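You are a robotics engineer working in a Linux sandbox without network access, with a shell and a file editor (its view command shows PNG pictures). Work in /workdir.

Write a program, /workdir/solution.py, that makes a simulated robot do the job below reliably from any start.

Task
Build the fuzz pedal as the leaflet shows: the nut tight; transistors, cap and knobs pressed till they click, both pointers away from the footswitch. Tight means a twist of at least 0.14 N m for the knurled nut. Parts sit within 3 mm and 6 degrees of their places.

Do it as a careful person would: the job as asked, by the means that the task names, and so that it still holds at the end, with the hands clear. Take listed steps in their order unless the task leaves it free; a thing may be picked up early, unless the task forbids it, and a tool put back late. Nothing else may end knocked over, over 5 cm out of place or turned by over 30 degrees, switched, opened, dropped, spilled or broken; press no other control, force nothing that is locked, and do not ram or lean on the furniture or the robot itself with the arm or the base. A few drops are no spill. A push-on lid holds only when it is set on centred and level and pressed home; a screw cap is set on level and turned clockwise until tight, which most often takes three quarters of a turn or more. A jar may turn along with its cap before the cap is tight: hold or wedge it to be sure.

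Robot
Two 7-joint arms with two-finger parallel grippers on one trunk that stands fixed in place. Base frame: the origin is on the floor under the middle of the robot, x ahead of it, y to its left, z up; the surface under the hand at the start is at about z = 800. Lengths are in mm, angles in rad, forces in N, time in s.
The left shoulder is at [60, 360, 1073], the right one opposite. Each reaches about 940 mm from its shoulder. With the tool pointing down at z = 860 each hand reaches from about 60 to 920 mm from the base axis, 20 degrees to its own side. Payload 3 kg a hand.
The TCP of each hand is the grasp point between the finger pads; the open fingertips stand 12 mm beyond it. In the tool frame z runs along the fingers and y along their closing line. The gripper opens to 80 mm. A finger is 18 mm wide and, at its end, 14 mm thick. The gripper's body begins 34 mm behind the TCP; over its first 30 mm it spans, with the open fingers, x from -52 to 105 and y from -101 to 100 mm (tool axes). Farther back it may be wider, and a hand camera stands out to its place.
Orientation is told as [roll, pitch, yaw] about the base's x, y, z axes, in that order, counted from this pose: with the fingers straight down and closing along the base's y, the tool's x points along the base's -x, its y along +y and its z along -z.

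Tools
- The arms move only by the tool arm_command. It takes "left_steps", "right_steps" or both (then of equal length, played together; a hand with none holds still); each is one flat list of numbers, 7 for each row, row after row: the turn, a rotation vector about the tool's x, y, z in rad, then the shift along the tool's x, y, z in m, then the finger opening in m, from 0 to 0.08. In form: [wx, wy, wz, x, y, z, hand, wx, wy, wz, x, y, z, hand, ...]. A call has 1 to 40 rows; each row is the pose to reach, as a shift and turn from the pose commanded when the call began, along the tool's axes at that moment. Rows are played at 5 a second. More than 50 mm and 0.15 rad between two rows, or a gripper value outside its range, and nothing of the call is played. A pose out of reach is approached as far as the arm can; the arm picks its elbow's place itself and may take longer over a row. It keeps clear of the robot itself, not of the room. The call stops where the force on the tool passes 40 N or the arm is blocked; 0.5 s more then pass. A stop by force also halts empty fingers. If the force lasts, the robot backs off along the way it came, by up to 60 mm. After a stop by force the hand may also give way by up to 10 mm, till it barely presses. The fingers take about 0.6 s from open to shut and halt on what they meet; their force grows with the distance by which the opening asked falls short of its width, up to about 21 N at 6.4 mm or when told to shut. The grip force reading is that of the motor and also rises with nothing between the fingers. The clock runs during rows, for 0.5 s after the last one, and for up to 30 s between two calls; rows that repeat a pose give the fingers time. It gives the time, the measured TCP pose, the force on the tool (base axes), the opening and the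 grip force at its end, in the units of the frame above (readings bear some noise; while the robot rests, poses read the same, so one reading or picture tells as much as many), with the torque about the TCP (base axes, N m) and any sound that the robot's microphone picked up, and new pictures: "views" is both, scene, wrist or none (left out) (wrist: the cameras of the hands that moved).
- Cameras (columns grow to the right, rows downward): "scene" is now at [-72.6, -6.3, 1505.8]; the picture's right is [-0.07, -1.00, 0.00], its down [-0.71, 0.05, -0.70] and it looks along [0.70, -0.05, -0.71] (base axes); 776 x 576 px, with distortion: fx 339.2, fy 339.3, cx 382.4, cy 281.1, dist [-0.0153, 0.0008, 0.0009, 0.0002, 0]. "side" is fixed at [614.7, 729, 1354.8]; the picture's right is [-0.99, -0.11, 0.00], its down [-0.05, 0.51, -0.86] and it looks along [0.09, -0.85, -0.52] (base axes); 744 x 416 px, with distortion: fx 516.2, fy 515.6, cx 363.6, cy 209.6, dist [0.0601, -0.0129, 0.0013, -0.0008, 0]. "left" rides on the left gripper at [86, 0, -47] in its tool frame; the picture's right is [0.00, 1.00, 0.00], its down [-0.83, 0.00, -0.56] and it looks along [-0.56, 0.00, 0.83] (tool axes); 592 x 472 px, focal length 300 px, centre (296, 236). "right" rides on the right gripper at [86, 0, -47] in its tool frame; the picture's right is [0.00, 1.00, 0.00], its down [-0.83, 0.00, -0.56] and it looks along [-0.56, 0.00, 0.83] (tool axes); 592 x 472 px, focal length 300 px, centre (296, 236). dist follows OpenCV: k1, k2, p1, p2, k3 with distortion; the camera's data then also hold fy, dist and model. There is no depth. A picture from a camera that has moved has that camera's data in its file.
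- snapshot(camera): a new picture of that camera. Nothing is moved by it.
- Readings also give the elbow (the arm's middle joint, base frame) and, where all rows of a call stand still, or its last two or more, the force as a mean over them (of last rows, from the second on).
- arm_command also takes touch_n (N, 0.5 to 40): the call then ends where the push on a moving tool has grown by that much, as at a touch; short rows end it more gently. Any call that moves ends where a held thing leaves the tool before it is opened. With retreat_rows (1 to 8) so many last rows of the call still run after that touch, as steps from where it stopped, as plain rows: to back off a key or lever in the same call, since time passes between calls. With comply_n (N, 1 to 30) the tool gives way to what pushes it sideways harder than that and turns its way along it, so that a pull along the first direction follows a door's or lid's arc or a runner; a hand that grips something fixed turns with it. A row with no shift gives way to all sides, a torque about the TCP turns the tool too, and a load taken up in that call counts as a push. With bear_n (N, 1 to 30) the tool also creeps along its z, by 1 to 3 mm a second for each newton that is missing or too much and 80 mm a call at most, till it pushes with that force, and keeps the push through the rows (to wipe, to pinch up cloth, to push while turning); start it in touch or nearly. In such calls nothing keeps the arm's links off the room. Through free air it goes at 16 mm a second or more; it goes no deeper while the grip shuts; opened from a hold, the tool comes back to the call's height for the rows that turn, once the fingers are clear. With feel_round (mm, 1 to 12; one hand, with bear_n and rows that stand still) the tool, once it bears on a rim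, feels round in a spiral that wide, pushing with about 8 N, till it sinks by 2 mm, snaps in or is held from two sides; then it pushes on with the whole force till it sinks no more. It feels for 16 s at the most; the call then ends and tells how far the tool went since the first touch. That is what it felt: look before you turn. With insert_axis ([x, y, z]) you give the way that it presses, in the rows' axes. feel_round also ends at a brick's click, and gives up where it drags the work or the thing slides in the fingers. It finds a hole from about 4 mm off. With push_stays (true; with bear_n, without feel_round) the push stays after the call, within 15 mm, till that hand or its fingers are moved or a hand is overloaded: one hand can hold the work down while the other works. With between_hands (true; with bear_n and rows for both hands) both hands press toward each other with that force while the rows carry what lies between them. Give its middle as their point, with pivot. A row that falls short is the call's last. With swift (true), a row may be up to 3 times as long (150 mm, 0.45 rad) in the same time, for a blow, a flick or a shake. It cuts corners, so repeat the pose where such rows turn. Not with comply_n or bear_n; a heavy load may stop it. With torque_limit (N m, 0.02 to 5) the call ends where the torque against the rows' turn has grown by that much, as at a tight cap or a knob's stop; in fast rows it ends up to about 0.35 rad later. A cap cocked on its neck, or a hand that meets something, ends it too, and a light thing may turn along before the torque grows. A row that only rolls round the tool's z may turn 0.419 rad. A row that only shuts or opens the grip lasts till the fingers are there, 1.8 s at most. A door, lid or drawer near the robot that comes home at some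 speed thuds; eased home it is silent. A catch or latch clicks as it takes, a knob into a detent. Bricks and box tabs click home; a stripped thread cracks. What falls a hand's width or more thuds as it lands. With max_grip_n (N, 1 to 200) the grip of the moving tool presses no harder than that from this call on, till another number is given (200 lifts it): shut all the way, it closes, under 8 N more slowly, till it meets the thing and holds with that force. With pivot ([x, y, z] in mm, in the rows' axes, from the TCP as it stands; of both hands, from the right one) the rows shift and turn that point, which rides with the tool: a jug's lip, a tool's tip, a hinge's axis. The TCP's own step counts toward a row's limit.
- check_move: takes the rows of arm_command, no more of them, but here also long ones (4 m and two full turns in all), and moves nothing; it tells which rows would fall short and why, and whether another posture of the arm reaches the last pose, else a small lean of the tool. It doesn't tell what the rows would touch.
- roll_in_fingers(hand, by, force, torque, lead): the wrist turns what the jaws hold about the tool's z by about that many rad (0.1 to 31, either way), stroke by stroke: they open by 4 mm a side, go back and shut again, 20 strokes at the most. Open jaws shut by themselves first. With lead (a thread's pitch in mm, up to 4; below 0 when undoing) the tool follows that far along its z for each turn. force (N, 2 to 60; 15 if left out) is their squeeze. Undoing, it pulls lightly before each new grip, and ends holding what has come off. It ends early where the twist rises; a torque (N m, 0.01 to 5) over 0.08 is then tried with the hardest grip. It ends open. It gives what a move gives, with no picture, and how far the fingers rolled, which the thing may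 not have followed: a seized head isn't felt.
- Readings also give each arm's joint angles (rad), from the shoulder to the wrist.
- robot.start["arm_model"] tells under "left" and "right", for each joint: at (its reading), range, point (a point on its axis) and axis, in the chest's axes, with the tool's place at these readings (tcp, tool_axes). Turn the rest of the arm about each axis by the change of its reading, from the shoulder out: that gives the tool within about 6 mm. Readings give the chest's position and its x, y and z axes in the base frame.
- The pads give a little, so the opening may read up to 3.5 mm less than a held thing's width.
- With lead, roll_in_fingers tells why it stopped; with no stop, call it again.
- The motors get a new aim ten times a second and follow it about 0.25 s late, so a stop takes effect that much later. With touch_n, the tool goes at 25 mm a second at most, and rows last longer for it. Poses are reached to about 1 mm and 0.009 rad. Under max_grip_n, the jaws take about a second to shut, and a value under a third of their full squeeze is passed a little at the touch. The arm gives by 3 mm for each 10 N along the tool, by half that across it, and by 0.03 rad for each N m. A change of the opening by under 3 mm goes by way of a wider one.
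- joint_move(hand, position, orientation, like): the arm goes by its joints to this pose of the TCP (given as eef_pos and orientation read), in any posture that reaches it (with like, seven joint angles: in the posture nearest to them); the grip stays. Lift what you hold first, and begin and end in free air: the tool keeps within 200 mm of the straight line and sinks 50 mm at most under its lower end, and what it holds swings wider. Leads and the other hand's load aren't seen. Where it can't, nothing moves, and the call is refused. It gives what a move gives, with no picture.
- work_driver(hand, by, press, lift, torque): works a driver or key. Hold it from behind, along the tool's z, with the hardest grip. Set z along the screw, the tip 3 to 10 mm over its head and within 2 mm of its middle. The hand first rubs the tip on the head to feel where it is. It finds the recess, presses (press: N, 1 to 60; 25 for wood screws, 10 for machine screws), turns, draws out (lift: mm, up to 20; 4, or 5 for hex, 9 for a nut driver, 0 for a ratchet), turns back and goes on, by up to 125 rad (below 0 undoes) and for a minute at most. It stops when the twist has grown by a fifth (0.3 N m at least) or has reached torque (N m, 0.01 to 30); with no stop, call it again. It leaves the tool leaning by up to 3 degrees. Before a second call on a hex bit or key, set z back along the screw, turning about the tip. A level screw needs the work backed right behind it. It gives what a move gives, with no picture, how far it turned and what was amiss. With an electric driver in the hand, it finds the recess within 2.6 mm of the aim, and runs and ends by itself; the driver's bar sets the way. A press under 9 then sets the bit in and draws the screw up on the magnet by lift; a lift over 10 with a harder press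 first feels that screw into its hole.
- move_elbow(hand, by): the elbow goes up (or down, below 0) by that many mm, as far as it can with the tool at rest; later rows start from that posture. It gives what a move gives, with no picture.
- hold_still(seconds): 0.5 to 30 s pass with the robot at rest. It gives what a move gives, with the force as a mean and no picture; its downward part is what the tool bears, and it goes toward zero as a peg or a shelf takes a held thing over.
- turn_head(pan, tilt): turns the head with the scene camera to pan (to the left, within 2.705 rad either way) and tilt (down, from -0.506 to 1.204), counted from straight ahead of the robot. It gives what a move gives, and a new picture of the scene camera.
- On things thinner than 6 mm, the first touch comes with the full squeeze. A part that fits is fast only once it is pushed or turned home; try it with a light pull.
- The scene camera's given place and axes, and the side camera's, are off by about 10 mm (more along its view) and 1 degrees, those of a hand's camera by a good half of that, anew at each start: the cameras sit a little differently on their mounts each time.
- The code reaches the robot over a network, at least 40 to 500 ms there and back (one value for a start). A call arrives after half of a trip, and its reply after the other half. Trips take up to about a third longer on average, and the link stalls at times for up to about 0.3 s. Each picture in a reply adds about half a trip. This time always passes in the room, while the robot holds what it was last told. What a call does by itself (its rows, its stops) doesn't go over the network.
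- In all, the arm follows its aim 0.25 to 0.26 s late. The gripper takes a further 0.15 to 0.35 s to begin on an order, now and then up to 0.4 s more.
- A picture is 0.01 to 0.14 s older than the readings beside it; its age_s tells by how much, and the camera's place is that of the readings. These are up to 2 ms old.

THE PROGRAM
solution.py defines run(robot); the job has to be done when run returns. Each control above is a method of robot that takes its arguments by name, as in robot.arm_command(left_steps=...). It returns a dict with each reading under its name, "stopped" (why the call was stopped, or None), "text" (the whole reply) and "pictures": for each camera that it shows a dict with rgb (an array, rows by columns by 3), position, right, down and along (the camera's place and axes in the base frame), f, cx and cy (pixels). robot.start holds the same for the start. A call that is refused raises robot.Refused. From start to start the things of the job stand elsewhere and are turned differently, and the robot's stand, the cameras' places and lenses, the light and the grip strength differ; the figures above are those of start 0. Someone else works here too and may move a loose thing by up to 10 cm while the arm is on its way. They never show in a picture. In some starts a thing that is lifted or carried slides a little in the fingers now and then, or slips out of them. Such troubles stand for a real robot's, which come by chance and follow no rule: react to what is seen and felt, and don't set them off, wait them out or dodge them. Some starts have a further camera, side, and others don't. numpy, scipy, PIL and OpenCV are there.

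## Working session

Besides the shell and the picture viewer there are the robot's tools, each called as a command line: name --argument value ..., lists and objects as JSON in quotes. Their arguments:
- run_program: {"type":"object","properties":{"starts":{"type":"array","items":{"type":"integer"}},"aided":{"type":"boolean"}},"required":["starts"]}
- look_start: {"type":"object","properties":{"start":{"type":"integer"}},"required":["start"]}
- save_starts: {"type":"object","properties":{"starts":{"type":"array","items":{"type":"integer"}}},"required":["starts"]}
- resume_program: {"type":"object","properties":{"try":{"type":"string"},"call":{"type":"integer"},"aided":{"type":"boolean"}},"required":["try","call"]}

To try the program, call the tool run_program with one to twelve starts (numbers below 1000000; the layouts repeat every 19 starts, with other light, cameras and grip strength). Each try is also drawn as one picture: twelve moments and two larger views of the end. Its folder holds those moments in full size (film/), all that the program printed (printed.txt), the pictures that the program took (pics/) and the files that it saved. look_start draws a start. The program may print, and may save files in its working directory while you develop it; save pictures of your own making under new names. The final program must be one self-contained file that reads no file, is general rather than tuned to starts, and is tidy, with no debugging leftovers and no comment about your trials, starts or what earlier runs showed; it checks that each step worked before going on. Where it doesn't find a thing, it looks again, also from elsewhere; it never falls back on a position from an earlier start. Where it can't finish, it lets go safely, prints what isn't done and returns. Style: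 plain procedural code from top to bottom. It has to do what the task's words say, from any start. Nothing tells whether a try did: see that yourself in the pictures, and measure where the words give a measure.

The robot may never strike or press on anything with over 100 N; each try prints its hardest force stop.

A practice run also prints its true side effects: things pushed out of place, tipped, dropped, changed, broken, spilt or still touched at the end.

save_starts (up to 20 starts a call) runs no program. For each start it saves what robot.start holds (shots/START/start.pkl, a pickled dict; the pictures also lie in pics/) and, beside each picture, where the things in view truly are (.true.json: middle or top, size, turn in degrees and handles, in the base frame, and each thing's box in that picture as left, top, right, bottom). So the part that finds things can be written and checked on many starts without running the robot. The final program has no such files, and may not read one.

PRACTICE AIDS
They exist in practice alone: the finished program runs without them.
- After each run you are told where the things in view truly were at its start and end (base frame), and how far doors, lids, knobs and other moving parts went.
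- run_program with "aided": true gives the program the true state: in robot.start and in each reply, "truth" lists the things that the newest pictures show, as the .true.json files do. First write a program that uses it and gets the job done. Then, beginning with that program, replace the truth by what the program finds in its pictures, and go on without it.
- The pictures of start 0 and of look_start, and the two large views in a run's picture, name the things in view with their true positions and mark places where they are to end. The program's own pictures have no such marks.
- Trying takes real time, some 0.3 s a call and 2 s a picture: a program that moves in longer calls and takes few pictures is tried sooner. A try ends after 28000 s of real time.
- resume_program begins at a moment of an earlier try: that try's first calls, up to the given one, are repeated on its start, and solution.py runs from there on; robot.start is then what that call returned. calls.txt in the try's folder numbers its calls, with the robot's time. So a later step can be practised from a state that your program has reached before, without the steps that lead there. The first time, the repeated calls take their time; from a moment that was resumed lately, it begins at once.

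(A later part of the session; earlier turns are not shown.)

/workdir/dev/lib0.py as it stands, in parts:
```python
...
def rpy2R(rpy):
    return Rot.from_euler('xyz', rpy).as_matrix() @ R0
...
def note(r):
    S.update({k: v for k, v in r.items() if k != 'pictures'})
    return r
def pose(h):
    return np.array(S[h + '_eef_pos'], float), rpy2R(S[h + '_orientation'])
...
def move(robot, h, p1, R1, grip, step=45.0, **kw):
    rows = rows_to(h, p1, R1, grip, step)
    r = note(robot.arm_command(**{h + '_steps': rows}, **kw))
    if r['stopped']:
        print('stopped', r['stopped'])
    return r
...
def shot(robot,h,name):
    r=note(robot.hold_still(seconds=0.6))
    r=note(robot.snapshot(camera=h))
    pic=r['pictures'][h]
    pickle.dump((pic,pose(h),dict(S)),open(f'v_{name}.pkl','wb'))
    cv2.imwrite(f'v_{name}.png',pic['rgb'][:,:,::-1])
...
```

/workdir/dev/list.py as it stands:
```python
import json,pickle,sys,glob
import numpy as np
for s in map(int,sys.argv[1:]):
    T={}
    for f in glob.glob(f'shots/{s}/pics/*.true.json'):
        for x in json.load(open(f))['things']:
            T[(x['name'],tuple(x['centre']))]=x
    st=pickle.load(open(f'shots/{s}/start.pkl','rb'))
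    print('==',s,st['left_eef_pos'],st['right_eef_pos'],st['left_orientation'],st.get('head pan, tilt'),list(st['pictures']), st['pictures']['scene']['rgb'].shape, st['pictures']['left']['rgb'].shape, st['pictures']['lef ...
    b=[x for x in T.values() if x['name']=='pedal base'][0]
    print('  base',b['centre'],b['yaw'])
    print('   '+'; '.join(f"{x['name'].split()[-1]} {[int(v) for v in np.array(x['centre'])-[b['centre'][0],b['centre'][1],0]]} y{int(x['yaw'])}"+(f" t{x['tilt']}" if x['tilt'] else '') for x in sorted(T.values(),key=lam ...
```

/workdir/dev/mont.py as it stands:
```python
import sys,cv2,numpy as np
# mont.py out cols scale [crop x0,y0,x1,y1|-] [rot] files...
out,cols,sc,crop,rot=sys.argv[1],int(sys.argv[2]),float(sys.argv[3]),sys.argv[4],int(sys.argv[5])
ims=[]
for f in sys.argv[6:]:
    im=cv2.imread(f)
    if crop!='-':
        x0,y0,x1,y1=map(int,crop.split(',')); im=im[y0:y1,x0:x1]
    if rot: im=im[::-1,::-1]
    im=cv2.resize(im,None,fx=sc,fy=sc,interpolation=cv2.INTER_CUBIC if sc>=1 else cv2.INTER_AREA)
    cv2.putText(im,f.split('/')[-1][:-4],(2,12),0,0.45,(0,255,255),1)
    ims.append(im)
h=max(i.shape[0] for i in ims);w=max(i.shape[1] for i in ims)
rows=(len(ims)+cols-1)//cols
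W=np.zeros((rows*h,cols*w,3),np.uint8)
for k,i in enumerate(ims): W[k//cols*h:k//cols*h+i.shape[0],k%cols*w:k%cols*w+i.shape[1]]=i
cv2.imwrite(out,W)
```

run_program --starts '[0]'

```text
start 0: the program ran to its end; ended at 70 s after 51 calls; force stops 0; side effects: none; picture: runs/005_start0/film.png
truly, at the start (base frame, mm): fuzz circuit board middle [659.0, -100.0, 840.0], turned -90.0 degrees; nine volt battery middle [777.0, -156.0, 816.0], turned -79.0 degrees; pedal cover middle [615.0, 105.0, 829.0], turned -90.0 degrees; germanium transistor middle [556.0, -246.0, 820.0], turned 81.0 degrees; germanium transistor middle [509.0, 32.0, 808.0], turned 86.0 degrees; knurled nut middle [730.0, 124.0, 805.0], turned 60.0 degrees; footswitch cap middle [491.0, 107.0, 806.0], turned 45.0 degrees; pointer knob middle [729.0, 248.0, 808.0], turned -48.0 degrees; pointer knob middle [753.0, 76.0, 808.0], turned -98.0 degrees; jack plug middle [768.0, -260.0, 807.0], turned -90.0 degrees; jack plug middle [768.0, -300.0, 807.0], turned -90.0 degrees; fuzz pedal leaflet middle [615.0, -485.0, 933.0], turned -90.0 degrees; jack plug middle [776.0, -133.0, 807.0], turned -74.0 degrees; jack plug middle [765.0, -95.0, 807.0], turned -74.0 degrees; cell tester middle [800.0, -420.0, 814.0], turned -90.0 degrees; pedal base middle [615.0, 0.0, 846.0], turned -90.0 degrees
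truly, at the end (base frame, mm): fuzz circuit board middle [659.0, -100.0, 840.0], turned -90.0 degrees; nine volt battery middle [777.0, -156.0, 816.0], turned -79.0 degrees; pedal cover middle [615.0, 105.0, 829.0], turned -90.0 degrees; germanium transistor middle [556.0, -246.0, 820.0], turned 81.0 degrees; germanium transistor middle [509.0, 32.0, 808.0], turned 86.0 degrees; knurled nut middle [730.0, 124.0, 805.0], turned 60.0 degrees; footswitch cap middle [491.0, 107.0, 806.0], turned 45.0 degrees; pointer knob middle [729.0, 248.0, 808.0], turned -48.0 degrees; pointer knob middle [753.0, 76.0, 808.0], turned -98.0 degrees; pedal base middle [615.0, 0.0, 846.0], turned -90.0 degrees; pedal work board middle [615.0, 0.0, 810.0], turned -90.0 degrees; cable tester test button middle [812.0, 20.0, 842.0], slid to -0.0 (shut 0.0, open 3.0); cable tester out socket middle [822.0, 70.0, 841.0], turned to 0.0 degrees (shut 0.0, open 30.0); cable tester in socket middle [822.0, -30.0, 841.0], turned to 0.0 degrees (shut 0.0, open 30.0); jack plug middle [765.0, -95.0, 807.0], turned -74.0 degrees; hook-up wire middle [760.0, 188.0, 802.0], turned -90.0 degrees
truly, parts that move: cable tester in socket turns from 0 (shut) to 30 (open) degrees: 0 at the start, 0 to 0 on the way, 0 at the end; cable tester test button slides from 0 (shut) to 3 (open) mm: -0 at the start, -0 to -0 on the way, -0 at the end; cable tester out socket turns from 0 (shut) to 30 (open) degrees: 0 at the start, 0 to 0 on the way, 0 at the end
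[520.6, -42.3, 1183.8] [ 520.          -42.7718021  1184.67931839]
[519.7, 100.7, 1140.1] [-1.576, 0.002, -0.002]
every row is in reach
{'stopped': None, 'text': 'left hand would fall short: row 1 (row 1: the arm is stretched; short by 268.0 mm and 0.0 rad; no clear posture reaches the last pose from here)', 'left hand would fall short': 'row 1 (row 1: the arm is stretched; short by 268.0 mm and 0.0 rad; no clear posture reaches the last pose from here)', 'pictures': {}}
```

```bash
cd /workdir; P=runs/005_start0; python3 dev/mont.py dev/m.png 3 1.1 - 1 $P/v_g{0,1,2,3,4,5}.png
```

```text
(no output)
```

View /workdir/dev/m.png

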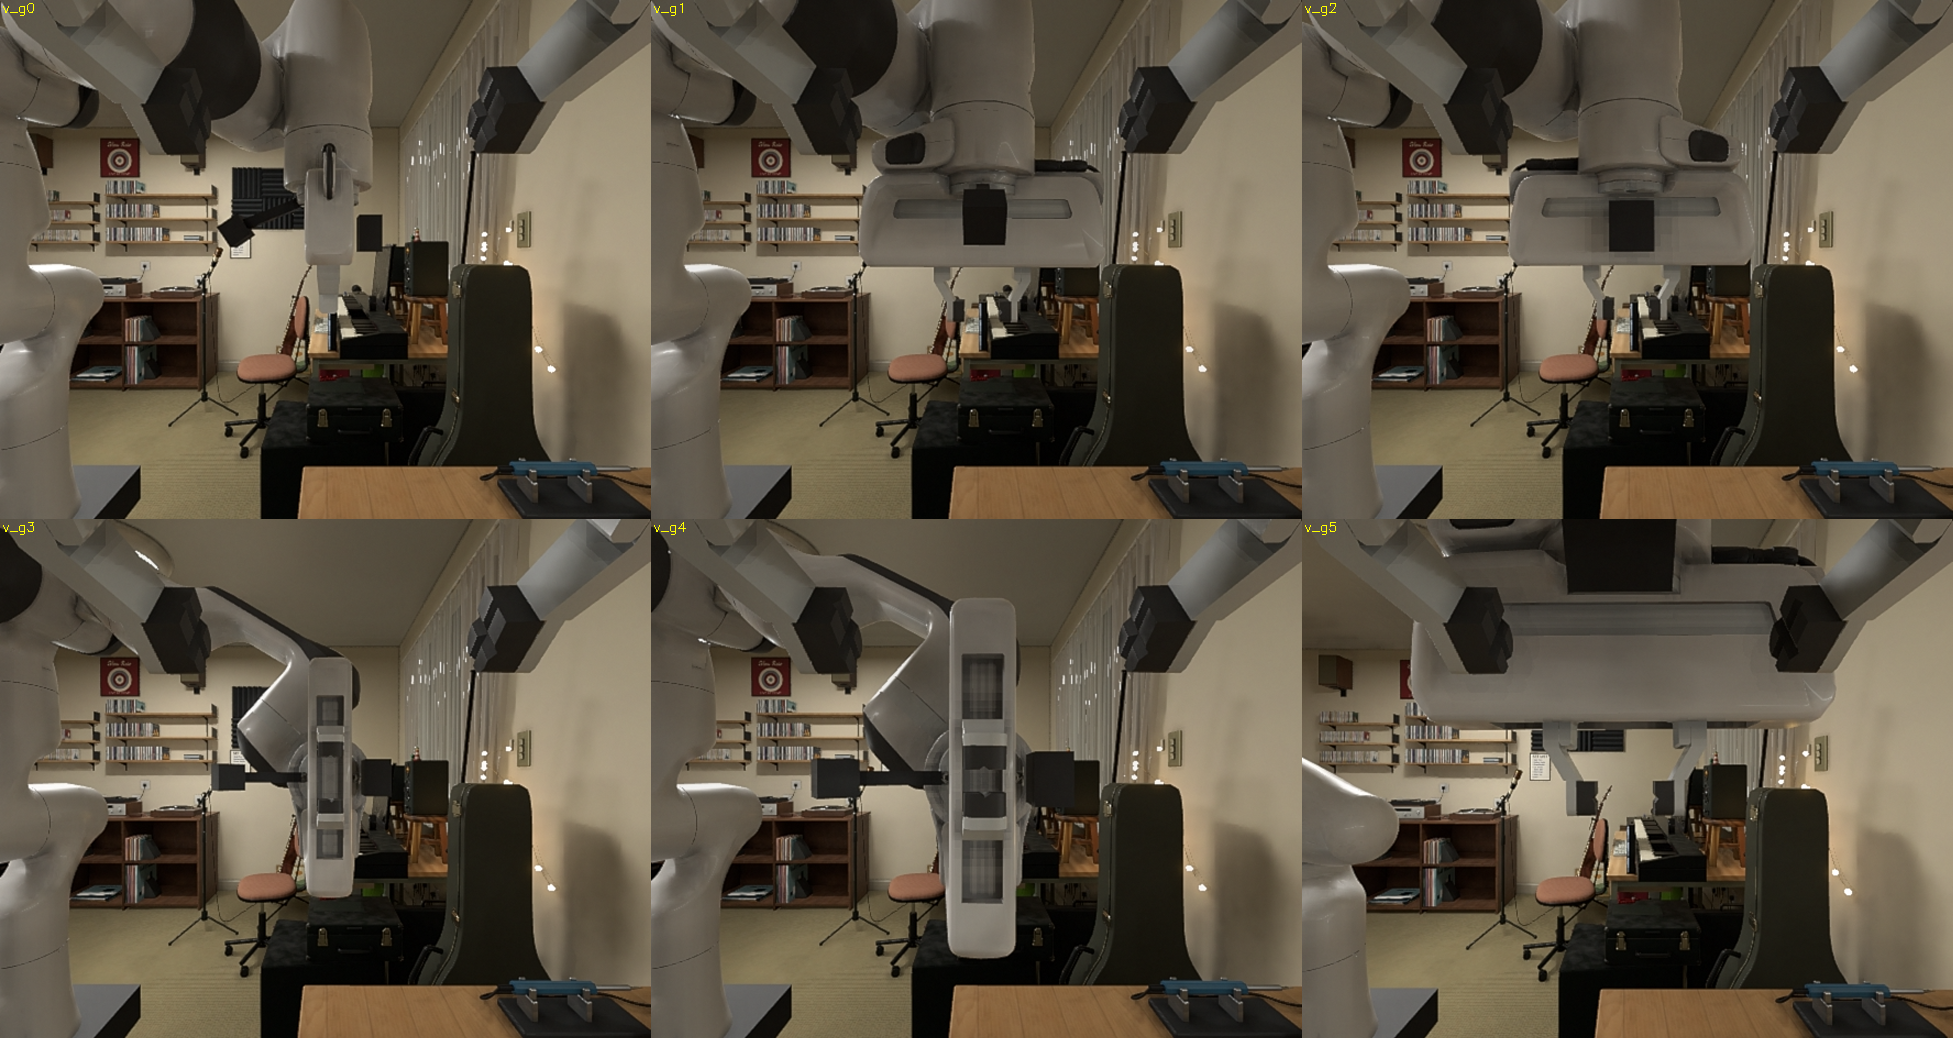

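```bash
cd /workdir; P=runs/005_start0; python3 - <<'E'
import cv2,numpy as np
P='runs/005_start0/'
def c(n,x0,y0,x1,y1,s,g=0.6):
    im=cv2.imread(P+f'v_{n}.png')[::-1,::-1][y0:y1,x0:x1]
    im=(255*(im/255.)**g).astype(np.uint8)
    return cv2.resize(im,None,fx=s,fy=s,interpolation=cv2.INTER_CUBIC)
a=c('g4',265,190,345,290,6); b=c('g5',210,180,380,280,6); 
d=c('g0',180,120,380,320,3); e=c('g0',110,40,210,160,5);f=c('g1',180,120,420,320,3)
W=np.zeros((1200,1830,3),np.uint8)
W[:600,:480]=a;W[:600,480:1500]=b;W[600:,:600]=d;W[600:,600:1100]=e;W[600:,1100:1820]=f
cv2.imwrite('dev/m.png',W)
E
cat > dev/ba.py <<'E'
import pickle,sys,numpy as np,cv2
from scipy.spatial.transform import Rotation as Rot
from scipy.optimize import least_squares
RC=np.array([[0,1,0],[-0.8269,0,-0.5624],[-0.5624,0,0.8269]]).T
def load(f):
    pic=pickle.load(open(f,'rb'))[0]
    return pic
def camR(pic):
    return Rot.from_matrix(np.c_[pic['right'],pic['down'],pic['along']]).as_matrix()
def cam(pic,x):
    R=camR(pic)
    return pic['position']+R@x[:3], R@Rot.from_rotvec(x[3:6]).as_matrix()
def ortho(pic,x,z,x0,y0,W,H,s):
    c,R=cam(pic,x)
    K=np.array([[pic['f'],0,pic['cx']-0.5],[0,pic['f'],pic['cy']-0.5],[0,0,1]])
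    A=np.array([[0,-s,x0-c[0]],[-s,0,y0-c[1]],[0,0,z-c[2]]])
    Hm=K@R.T@A
    return cv2.warpPerspective(pic['rgb'],Hm,(W,H),flags=cv2.WARP_INVERSE_MAP|cv2.INTER_CUBIC),Hm
if __name__=='__main__':
    pics=[load(f) for f in sys.argv[1:]]
    sift=cv2.SIFT_create(contrastThreshold=0.02)
    F=[]
    for p in pics:
        o,Hm=ortho(p,np.zeros(6),830,900,300,1000,800,0.6)
        g=cv2.cvtColor(o,cv2.COLOR_RGB2GRAY)
        kp,d=sift.detectAndCompute(g,None)
        q=np.array([k.pt+(1,) for k in kp])-[0.25,0.25,0]; uv=q@Hm.T; w=uv[:,2]; uv=uv[:,:2]/uv[:,2:]
        ok=(w>0)&(uv[:,0]>8)&(uv[:,0]<584)&(uv[:,1]>8)&(uv[:,1]<464)&~((uv[:,1]>320)&(abs(uv[:,0]-296)>90))&(np.array([k.size for k in kp])<14)
        F.append((uv[ok],d[ok],q[ok]))
    M=[]
    for i in range(len(pics)):
        for j in range(i):
            for a,b in cv2.BFMatcher().knnMatch(F[i][1],F[j][1],k=2):
                if a.distance<0.75*b.distance and np.linalg.norm(F[i][2][a.queryIdx]-F[j][2][a.trainIdx])<120: M.append((i,j,*F[i][0][a.queryIdx],*F[j][0][a.trainIdx]))
    M=np.array(M); print(len(M)); I=M[:,0].astype(int);J=M[:,1].astype(int)
    def res(x):
        cs=[cam(p,x) for p in pics]; C=np.array([c[0] for c in cs]); R=np.array([c[1] for c in cs])
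        f=300.2+(x[6] if len(x)>6 else 0)
        a=np.einsum('nij,nj->ni',R[I],np.c_[(M[:,2]-295.5)/f,(M[:,3]-235.5)/f,np.ones(len(M))])
        b=np.einsum('nij,nj->ni',R[J],np.c_[(M[:,4]-295.5)/f,(M[:,5]-235.5)/f,np.ones(len(M))])
        t=C[J]-C[I]; n=np.cross(a,b)
        return f*np.sum(n*t,1)/np.sqrt(np.sum(np.cross(t,a)**2,1)+np.sum(np.cross(t,b)**2,1))
    for n in (6,7):
        x=np.zeros(n)
        for fs in (5,2,0.5,0.3):
            r=least_squares(res,x,loss='cauchy',f_scale=fs,x_scale=[1,1,1,.005,.005,.005,1][:n]); x=r.x
        print(x.round(4),np.median(abs(res(x))), (np.sqrt(np.diag(np.linalg.inv(r.jac.T@r.jac)))*0.3).round(4))
E
python3 dev/ba.py $P/v_c?.pkl;  python3 dev/ba.py $P/v_c?.pkl runs/004_start0/v_{over,base1,base2,base3,base4,board1,board2,board3}.pkl
```

```text
2055
[ 3.7971e+00  2.4689e+00 -3.1528e+00  5.9000e-03  3.7000e-03  3.7000e-03] 0.26280322408981577 [0.0555 0.081  0.1238 0.0003 0.0002 0.0003]
[ 3.8701e+00  2.6189e+00 -2.8925e+00  6.5000e-03  3.3000e-03  4.0000e-03
 -6.5690e-01] 0.2588418956357768 [0.061  0.099  0.1632 0.0004 0.0003 0.0003 0.2624]
7689
[ 3.8890e+00  2.3785e+00 -3.0879e+00  5.5000e-03  3.4000e-03  4.2000e-03] 0.2376166766213981 [0.0223 0.0348 0.0453 0.0001 0.0001 0.0001]
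[ 3.9586e+00  2.4264e+00 -2.8877e+00  5.6000e-03  3.0000e-03  4.2000e-03
 -3.8290e-01] 0.2350146894268 [2.930e-02 3.710e-02 7.360e-02 1.000e-04 1.000e-04 1.000e-04 1.094e-01]
```

View /workdir/dev/m.png

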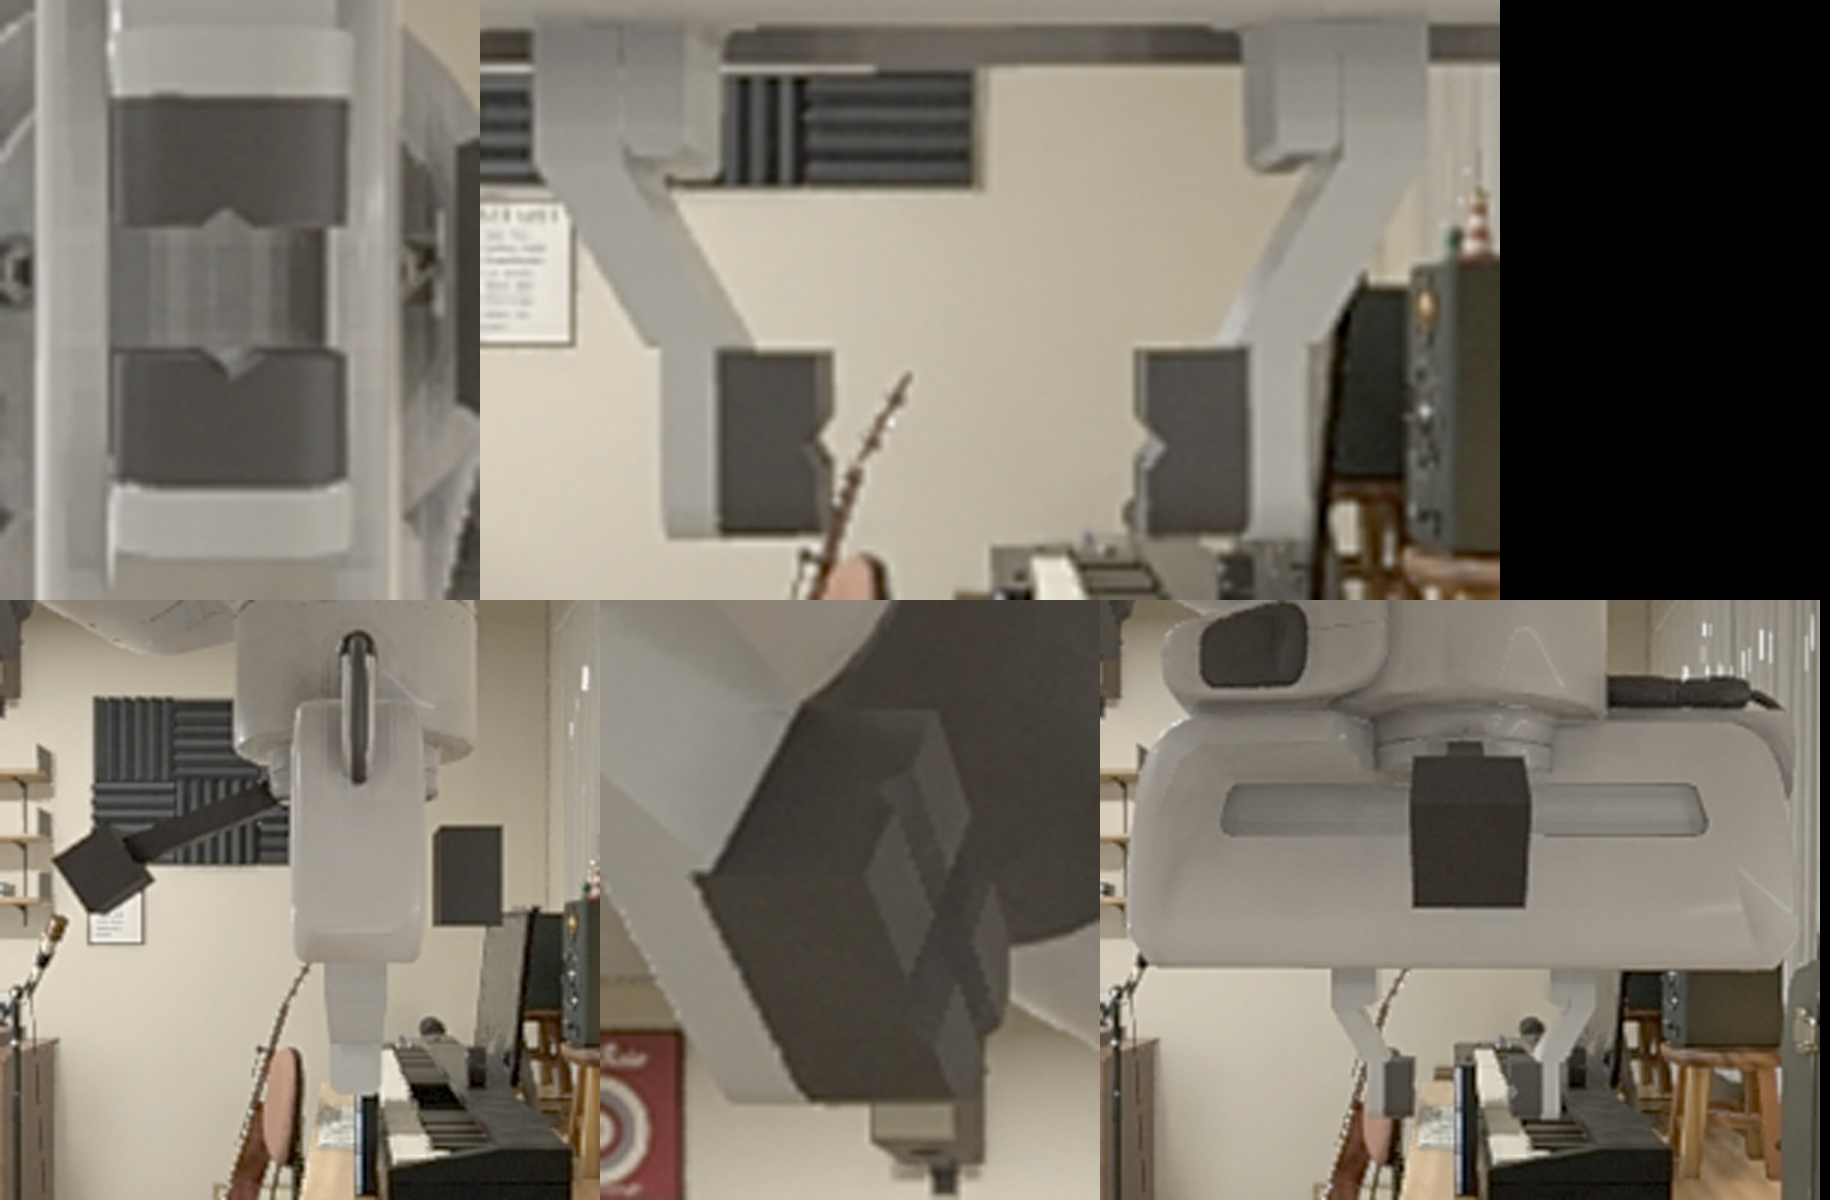

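```bash
cd /workdir; cat > dev/meas.py <<'E'
import pickle,sys,numpy as np,cv2
sys.path.insert(0,'/workdir/dev')
from ba import cam,load
XR=np.array([3.889,2.3785,-3.088,.0055,.0034,.0042])
def plane(pic,x,o,ex,ey,w,h,s,grid=10,gam=0.7,label=''):
    """picture of plane through o, right=ex, up=ey, centred, w x h mm, s px per mm"""
    c,R=cam(pic,x); o,ex,ey=[np.array(v,float) for v in (o,ex,ey)]
    K=np.array([[pic['f'],0,pic['cx']-0.5],[0,pic['f'],pic['cy']-0.5],[0,0,1]])
    A=np.c_[ex/s,-ey/s,o-ex*w/2+ey*h/2-c]
    im=cv2.warpPerspective(pic['rgb'][:,:,::-1].copy(),K@R.T@A,(int(w*s),int(h*s)),flags=cv2.WARP_INVERSE_MAP|cv2.INTER_CUBIC)
    im=(255*(im/255.)**gam).astype(np.uint8); ov=im.copy()
    for u in range(-int(w/2)//grid*grid,int(w/2)+1,grid):
        X=int(round((u+w/2)*s)); cv2.line(ov,(X,0),(X,im.shape[0]),(0,255,255),1); cv2.putText(im,str(u),(X+1,10),0,0.35,(0,255,0),1);cv2.putText(ov,str(u),(X+1,10),0,0.35,(0,255,0),1)
    for v in range(-int(h/2)//grid*grid,int(h/2)+1,grid):
        Y=int(round((h/2-v)*s)); cv2.line(ov,(0,Y),(im.shape[1],Y),(0,255,255),1); cv2.putText(im,str(v),(0,Y-1),0,0.35,(0,255,0),1);cv2.putText(ov,str(v),(0,Y-1),0,0.35,(0,255,0),1)
    im=cv2.addWeighted(im,0.7,ov,0.3,0); cv2.putText(im,label,(30,im.shape[0]-5),0,0.5,(255,255,255),1)
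    return im
def tile(rows,out='/workdir/dev/m.png'):
    R=[]
    for r in rows:
        h=max(i.shape[0] for i in r); R.append(np.hstack([np.pad(i,((0,h-i.shape[0]),(0,4),(0,0))) for i in r]))
    w=max(i.shape[1] for i in R); cv2.imwrite(out,np.vstack([np.pad(i,((0,4),(0,w-i.shape[1]),(0,0))) for i in R]))
E
python3 - <<'E'
import sys; sys.path.insert(0,'dev')
from meas import *
P='runs/005_start0/'
def G(n,ex,w,h,s,up=0,toward=0):
    pic,_,S=pickle.load(open(P+f'v_{n}.pkl','rb'))
    return plane(pic,XR,np.array(S['left_eef_pos'])+[0,-toward,up],ex,[0,0,1],w,h,s,label=n+f' up{up}')
tile([[G('g0',[1,0,0],220,200,3.5,70),G('g1',[1,0,0],240,200,3.5,70)],[G('g5',[1,0,0],100,70,8,10,8), G('g0',[1,0,0],60,70,8,10,29)]])
E
```

```text
(no output)
```

View /workdir/dev/m.png

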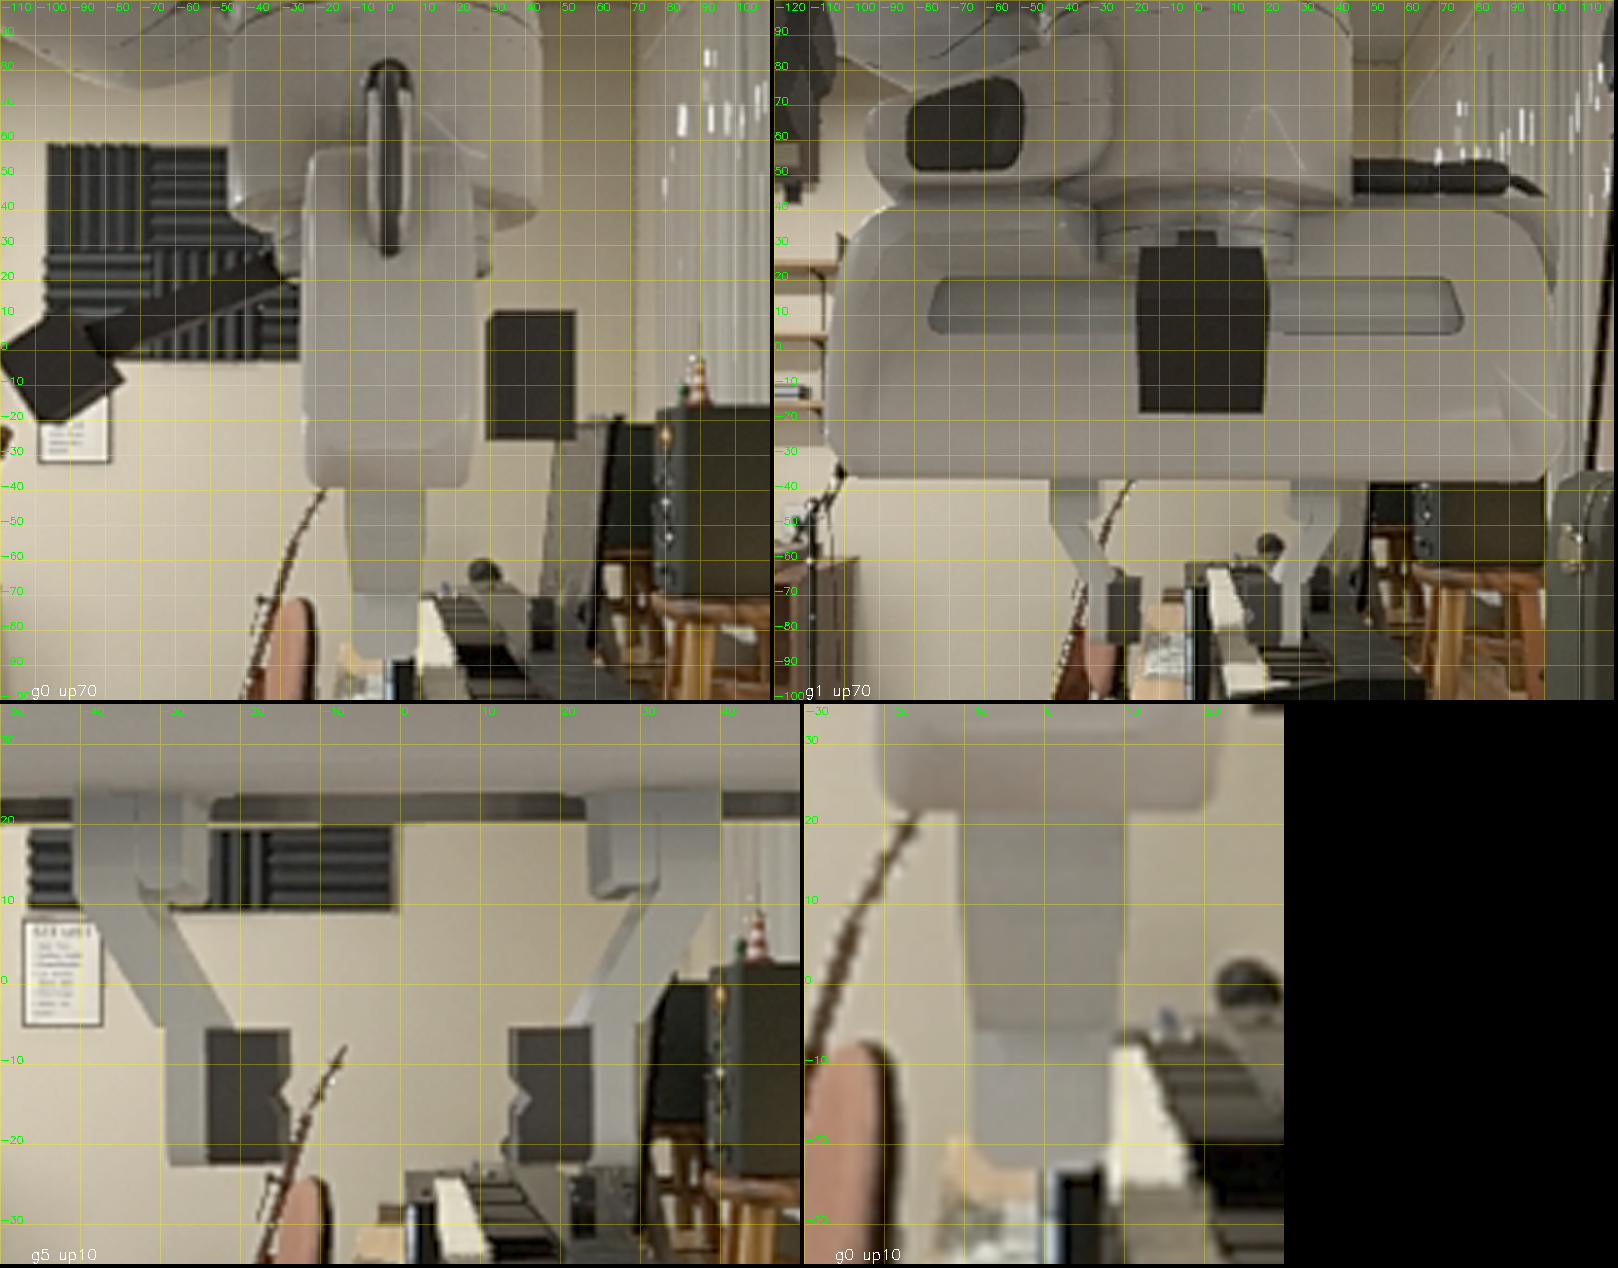

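```bash
cd /workdir; python3 - <<'E'
import sys; sys.path.insert(0,'dev')
from meas import *
P='runs/004_start0/';Q='runs/005_start0/'
b2=load(P+'v_base2.pkl');b4=load(P+'v_base4.pkl');c2=load(Q+'v_c2.pkl');c5=load(Q+'v_c5.pkl');bd1=load(P+'v_board1.pkl');bd3=load(P+'v_board3.pkl');bd2=load(P+'v_board2.pkl')
tile([[plane(b2,XR,[615,0,816],[1,0,0],[0,1,0],180,70,5,label='z816'),plane(c2,XR,[615,0,816],[1,0,0],[0,1,0],180,70,5,label='z816')],
[plane(b4,XR,[615,0,842],[1,0,0],[0,0,1],180,80,5,label='y0 z842'),plane(c5,XR,[615,0,842],[1,0,0],[0,0,1],180,80,5,label='y0 z842')],
[plane(bd1,XR,[659,-100,822],[1,0,0],[0,1,0],90,66,6.6,label='z822'),plane(bd3,XR,[659,-100,822],[1,0,0],[0,1,0],90,66,6.6,label='z822'),plane(bd3,XR,[659,-86,840],[1,0,0],[0,0,1],90,66,6.6,label='y-86 z840')]])
E
```

```text
(no output)
```

View /workdir/dev/m.png

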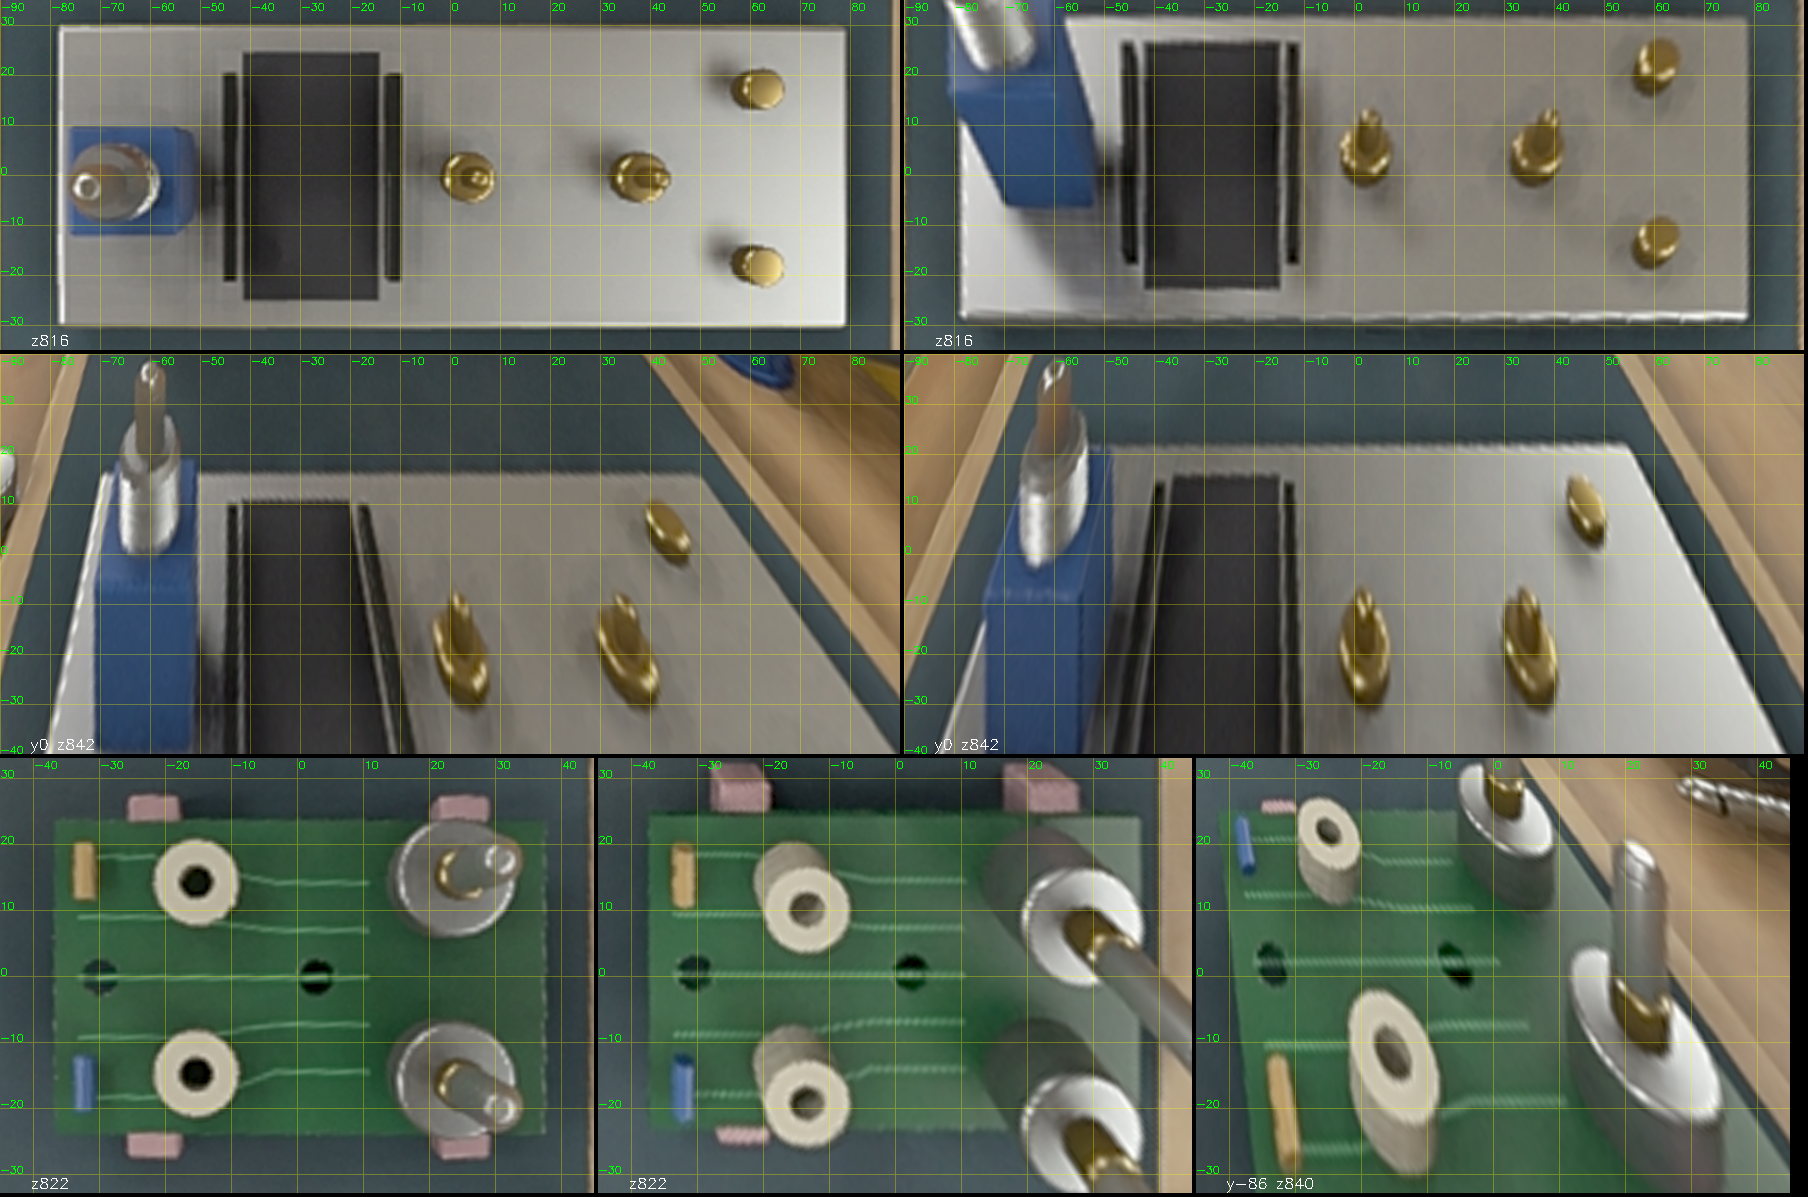

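```bash
cd /workdir
cat >> dev/lib0.py <<'E'
def err(h,p,R):
    q,Q=pose(h)
    return (q-p).round(2), (Rot.from_matrix(Q@R.T).as_rotvec()*1000).round(0)
def fine(robot,h,p,R,g,n=5,tol=0.2,verbose=False):
    p=np.array(p,float)
    for i in range(n):
        move(robot,h,p,R,g)
        e,w=err(h,p,R)
        if verbose: print('  fine',i,e,w)
        if abs(e).max()<tol and abs(w).max()<3: break
def rel(robot,h,d,g,n=1,**kw):
    R=pose(h)[1]; d=R.T@np.array(d,float)/1000
    rows=[]
    for i in range(1,n+1): rows+=[0,0,0,*(d*i/n),g/1000]
    return note(robot.arm_command(**{h+'_steps':[float(x) for x in rows]},**kw))
def show(h,r,tag=''):
    extra=[l for l in r['text'].split('\n') if not l.startswith(('left_','right_','chest','head','time_s')) and 'joints allow' not in l]
    print(tag,'t',S['time_s'],S[h+'_eef_pos'],S[h+'_orientation'],'F',S[h+'_ft_force'],'T',S[h+'_torque'],'w',S[h+'_gripper_width'],S[h+'_grip_force'],extra)
def truth(robot,*names):
    r=robot.snapshot(camera='scene')
    t=r['truth']; t=t['things'] if isinstance(t,dict) else t
    for x in t:
        if any(n in x['name'] for n in names): print('   TRUE',x['name'],x['centre'],x['yaw'],x['tilt'],x['foot_top_z'])
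def yawto(robot,h,p,yaw,g):
    y0=S[h+'_orientation'][2]
    y0=S.get(h+'yaw',y0); p0=pose(h)[0]
    for k in (0.5,1): move(robot,h,p0+(np.array(p)-p0)*k,rpy2R([0,0,y0+(yaw-y0)*k]),g)
    S[h+'yaw']=yaw
E
cat dev/lib0.py - > solution.py <<'E'

def run(robot):
    note(robot.start)
    h='right'
    R=rpy2R([0,0,np.pi])
    move(robot,h,[640,-100,1050],rpy2R([0,0,0]),70)
    yawto(robot,h,[661,-100,930],np.pi,70)
    fine(robot,h,[661,-100,870],R,62,verbose=True)
    r=note(robot.hold_still(seconds=1)); print(err(h,[661,-100,870],R))
    fine(robot,h,[661,-100,829],R,62,verbose=True)
    r=rel(robot,h,[0,0,0],0); show(h,r,'grip')
    for k in range(3):
        r=rel(robot,h,[0,0,10],0); show(h,r,'lift')
    shot(robot,h,'held'); truth(robot,'board')
    fine(robot,h,[615+32+1.5,0,865],R,0,verbose=True)
    fine(robot,h,[615+32+1.5,0,846],R,0,verbose=True); shot(robot,h,'over')
    for k in range(9):
        r=rel(robot,h,[0,0,-2],0,touch_n=4); show(h,r,'down')
        if r['stopped']: break
    shot(robot,h,'down');truth(robot,'board','base')
    r=rel(robot,h,[0,0,0],0,n=8,bear_n=8); show(h,r,'bear')
    r=rel(robot,h,[0,0,0],58); show(h,r,'open')
    r=rel(robot,h,[0,0,70],58,n=2); shot(robot,h,'done');truth(robot,'board','base')
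E
```

```text
(no output)
```

run_program --starts '[0]' --aided true

```text
start 0: the program ran to its end; ended at 46 s after 46 calls; force stops 0; side effects: none; picture: runs/006_start0/film.png
truly, at the start (base frame, mm): fuzz circuit board middle [659.0, -100.0, 840.0], turned -90.0 degrees; nine volt battery middle [777.0, -156.0, 816.0], turned -79.0 degrees; pedal cover middle [615.0, 105.0, 829.0], turned -90.0 degrees; germanium transistor middle [556.0, -246.0, 820.0], turned 81.0 degrees; germanium transistor middle [509.0, 32.0, 808.0], turned 86.0 degrees; knurled nut middle [730.0, 124.0, 805.0], turned 60.0 degrees; footswitch cap middle [491.0, 107.0, 806.0], turned 45.0 degrees; pointer knob middle [729.0, 248.0, 808.0], turned -48.0 degrees; pointer knob middle [753.0, 76.0, 808.0], turned -98.0 degrees; jack plug middle [768.0, -260.0, 807.0], turned -90.0 degrees; jack plug middle [768.0, -300.0, 807.0], turned -90.0 degrees; fuzz pedal leaflet middle [615.0, -485.0, 933.0], turned -90.0 degrees; jack plug middle [776.0, -133.0, 807.0], turned -74.0 degrees; jack plug middle [765.0, -95.0, 807.0], turned -74.0 degrees; cell tester middle [800.0, -420.0, 814.0], turned -90.0 degrees; pedal base middle [615.0, 0.0, 846.0], turned -90.0 degrees
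truly, at the end (base frame, mm): fuzz circuit board middle [648.0, -1.0, 846.0], turned -90.0 degrees; nine volt battery middle [777.0, -156.0, 816.0], turned -79.0 degrees; pedal cover middle [615.0, 105.0, 829.0], turned -90.0 degrees; germanium transistor middle [556.0, -246.0, 820.0], turned 81.0 degrees; germanium transistor middle [509.0, 32.0, 808.0], turned 86.0 degrees; knurled nut middle [730.0, 124.0, 805.0], turned 60.0 degrees; footswitch cap middle [491.0, 107.0, 806.0], turned 45.0 degrees; pointer knob middle [729.0, 248.0, 808.0], turned -48.0 degrees; pointer knob middle [753.0, 76.0, 808.0], turned -98.0 degrees; pedal base middle [615.0, 0.0, 846.0], turned -90.0 degrees; pedal work board middle [615.0, 0.0, 810.0], turned -90.0 degrees; cable tester test button middle [812.0, 20.0, 842.0], slid to -0.0 (shut 0.0, open 3.0); jack plug middle [765.0, -95.0, 807.0], turned -74.0 degrees; cable tester in socket middle [822.0, -30.0, 841.0], turned to 0.0 degrees (shut 0.0, open 30.0); cable tester out socket middle [822.0, 70.0, 841.0], turned to 0.0 degrees (shut 0.0, open 30.0); cable tester middle [830.0, 20.0, 820.0], turned -90.0 degrees
truly, parts that move: cable tester in socket turns from 0 (shut) to 30 (open) degrees: 0 at the start, 0 to 0 on the way, 0 at the end; cable tester test button slides from 0 (shut) to 3 (open) mm: -0 at the start, -0 to -0 on the way, -0 at the end; cable tester out socket turns from 0 (shut) to 30 (open) degrees: 0 at the start, 0 to 0 on the way, 0 at the end
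4] [2. 6. 2.]
  fine 3 [-0.2  0.4 -0.5] [ 0. -3.  2.]
  fine 4 [-0.4 -0.1 -1.2] [ 0. -3.  2.]
grip t 21.0 [660.5, -99.7, 828.8] [0.0, 0.003, -3.14] F [-0.2, -0.6, -0.4] T [0.02, 0.01, -0.02] w 47.0 21.4 []
lift t 21.8 [660.9, -100.2, 839.2] [0.0, 0.003, -3.14] F [0.1, 0.3, -0.3] T [0.03, 0.03, 0.03] w 47.0 20.9 []
lift t 22.6 [661.0, -100.6, 849.4] [0.0, 0.003, -3.14] F [-0.7, -0.3, -1.1] T [-0.01, -0.03, 0.0] w 47.0 20.8 []
lift t 23.4 [660.7, -100.6, 858.8] [0.0, 0.003, -3.14] F [0.3, -0.5, -1.0] T [-0.02, 0.02, 0.0] w 47.0 20.9 []
   TRUE fuzz circuit board [660.0, -100.0, 871.0] -90.0 0 [851.0, 891.0]
   TRUE pedal work board [615.0, 0.0, 810.0] -90.0 0 [800.0, 820.0]
  fine 0 [ 0.4 -1.1  0.3] [ 0.  0. -2.]
  fine 1 [-0.1  0.7  0.2] [2. 0. 0.]
  fine 2 [0.  0.6 0.2] [2. 0. 0.]
  fine 3 [-0.2 -0.6  0.1] [2. 0. 0.]
  fine 4 [0.1 0.7 0. ] [-7. -0.  0.]
  fine 0 [-0.2  0.4 -0.6] [ 2. -0. -0.]
  fine 1 [ 0.  -0.1  0.1] [ 2. -0. -1.]
down t 33.1 [648.7, 0.2, 844.3] [-0.002, 0.0, 3.141] F [0.7, 0.2, -0.5] T [-0.01, 0.02, 0.02] w 47.0 21.1 []
down t 34.0 [648.4, -0.9, 842.0] [-0.002, 0.0, 3.141] F [-0.1, 0.3, -0.7] T [-0.01, 0.01, -0.02] w 47.0 20.9 []
down t 34.8 [648.6, -0.6, 840.2] [-0.002, 0.0, 3.141] F [-0.4, 1.1, -0.3] T [-0.03, 0.0, -0.01] w 47.0 20.7 []
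down t 35.6 [649.3, -0.9, 838.7] [-0.002, 0.0, 3.141] F [-0.6, 0.5, 0.0] T [-0.03, 0.0, 0.01] w 47.0 20.7 []
down t 36.4 [649.1, -0.8, 836.4] [-0.002, 0.0, 3.141] F [0.4, 0.2, -0.2] T [-0.01, 0.01, -0.01] w 47.0 20.6 []
down t 37.1 [649.5, -0.7, 834.5] [-0.002, 0.0, 3.141] F [0.6, 0.6, -1.1] T [-0.01, 0.0, -0.02] w 47.0 20.9 []
down t 38.3 [649.6, -0.6, 834.4] [-0.002, 0.0, 3.141] F [-0.1, 0.1, 0.7] T [-0.03, -0.02, 0.01] w 47.0 20.5 ["stopped in row 1 (right hand): the force on the tool changed by as much as was asked; the commanded pose now lies on the row's line, as far along as the tool got"]
   TRUE fuzz circuit board [648.0, -1.0, 846.0] -90.0 0 [826.0, 866.0]
   TRUE pedal work board [615.0, 0.0, 810.0] -90.0 0 [800.0, 820.0]
   TRUE pedal base [615.0, 0.0, 846.0] -90.0 0 [812.0, 880.0]
bear t 42.0 [649.7, -0.6, 834.3] [0.0, 0.001, 3.142] F [-3.1, -1.9, 7.2] T [-0.05, 0.06, 0.0] w 47.0 20.9 []
open t 43.6 [649.7, -0.6, 834.3] [-0.001, 0.0, 3.142] F [0.7, 0.5, -0.9] T [0.04, 0.0, 0.01] w 58.3 0.0 []
   TRUE fuzz circuit board [648.0, -1.0, 846.0] -90.0 0 [826.0, 866.0]
   TRUE pedal base [615.0, 0.0, 846.0] -90.0 0 [812.0, 880.0]
   TRUE pedal work board [615.0, 0.0, 810.0] -90.0 0 [800.0, 820.0]
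```

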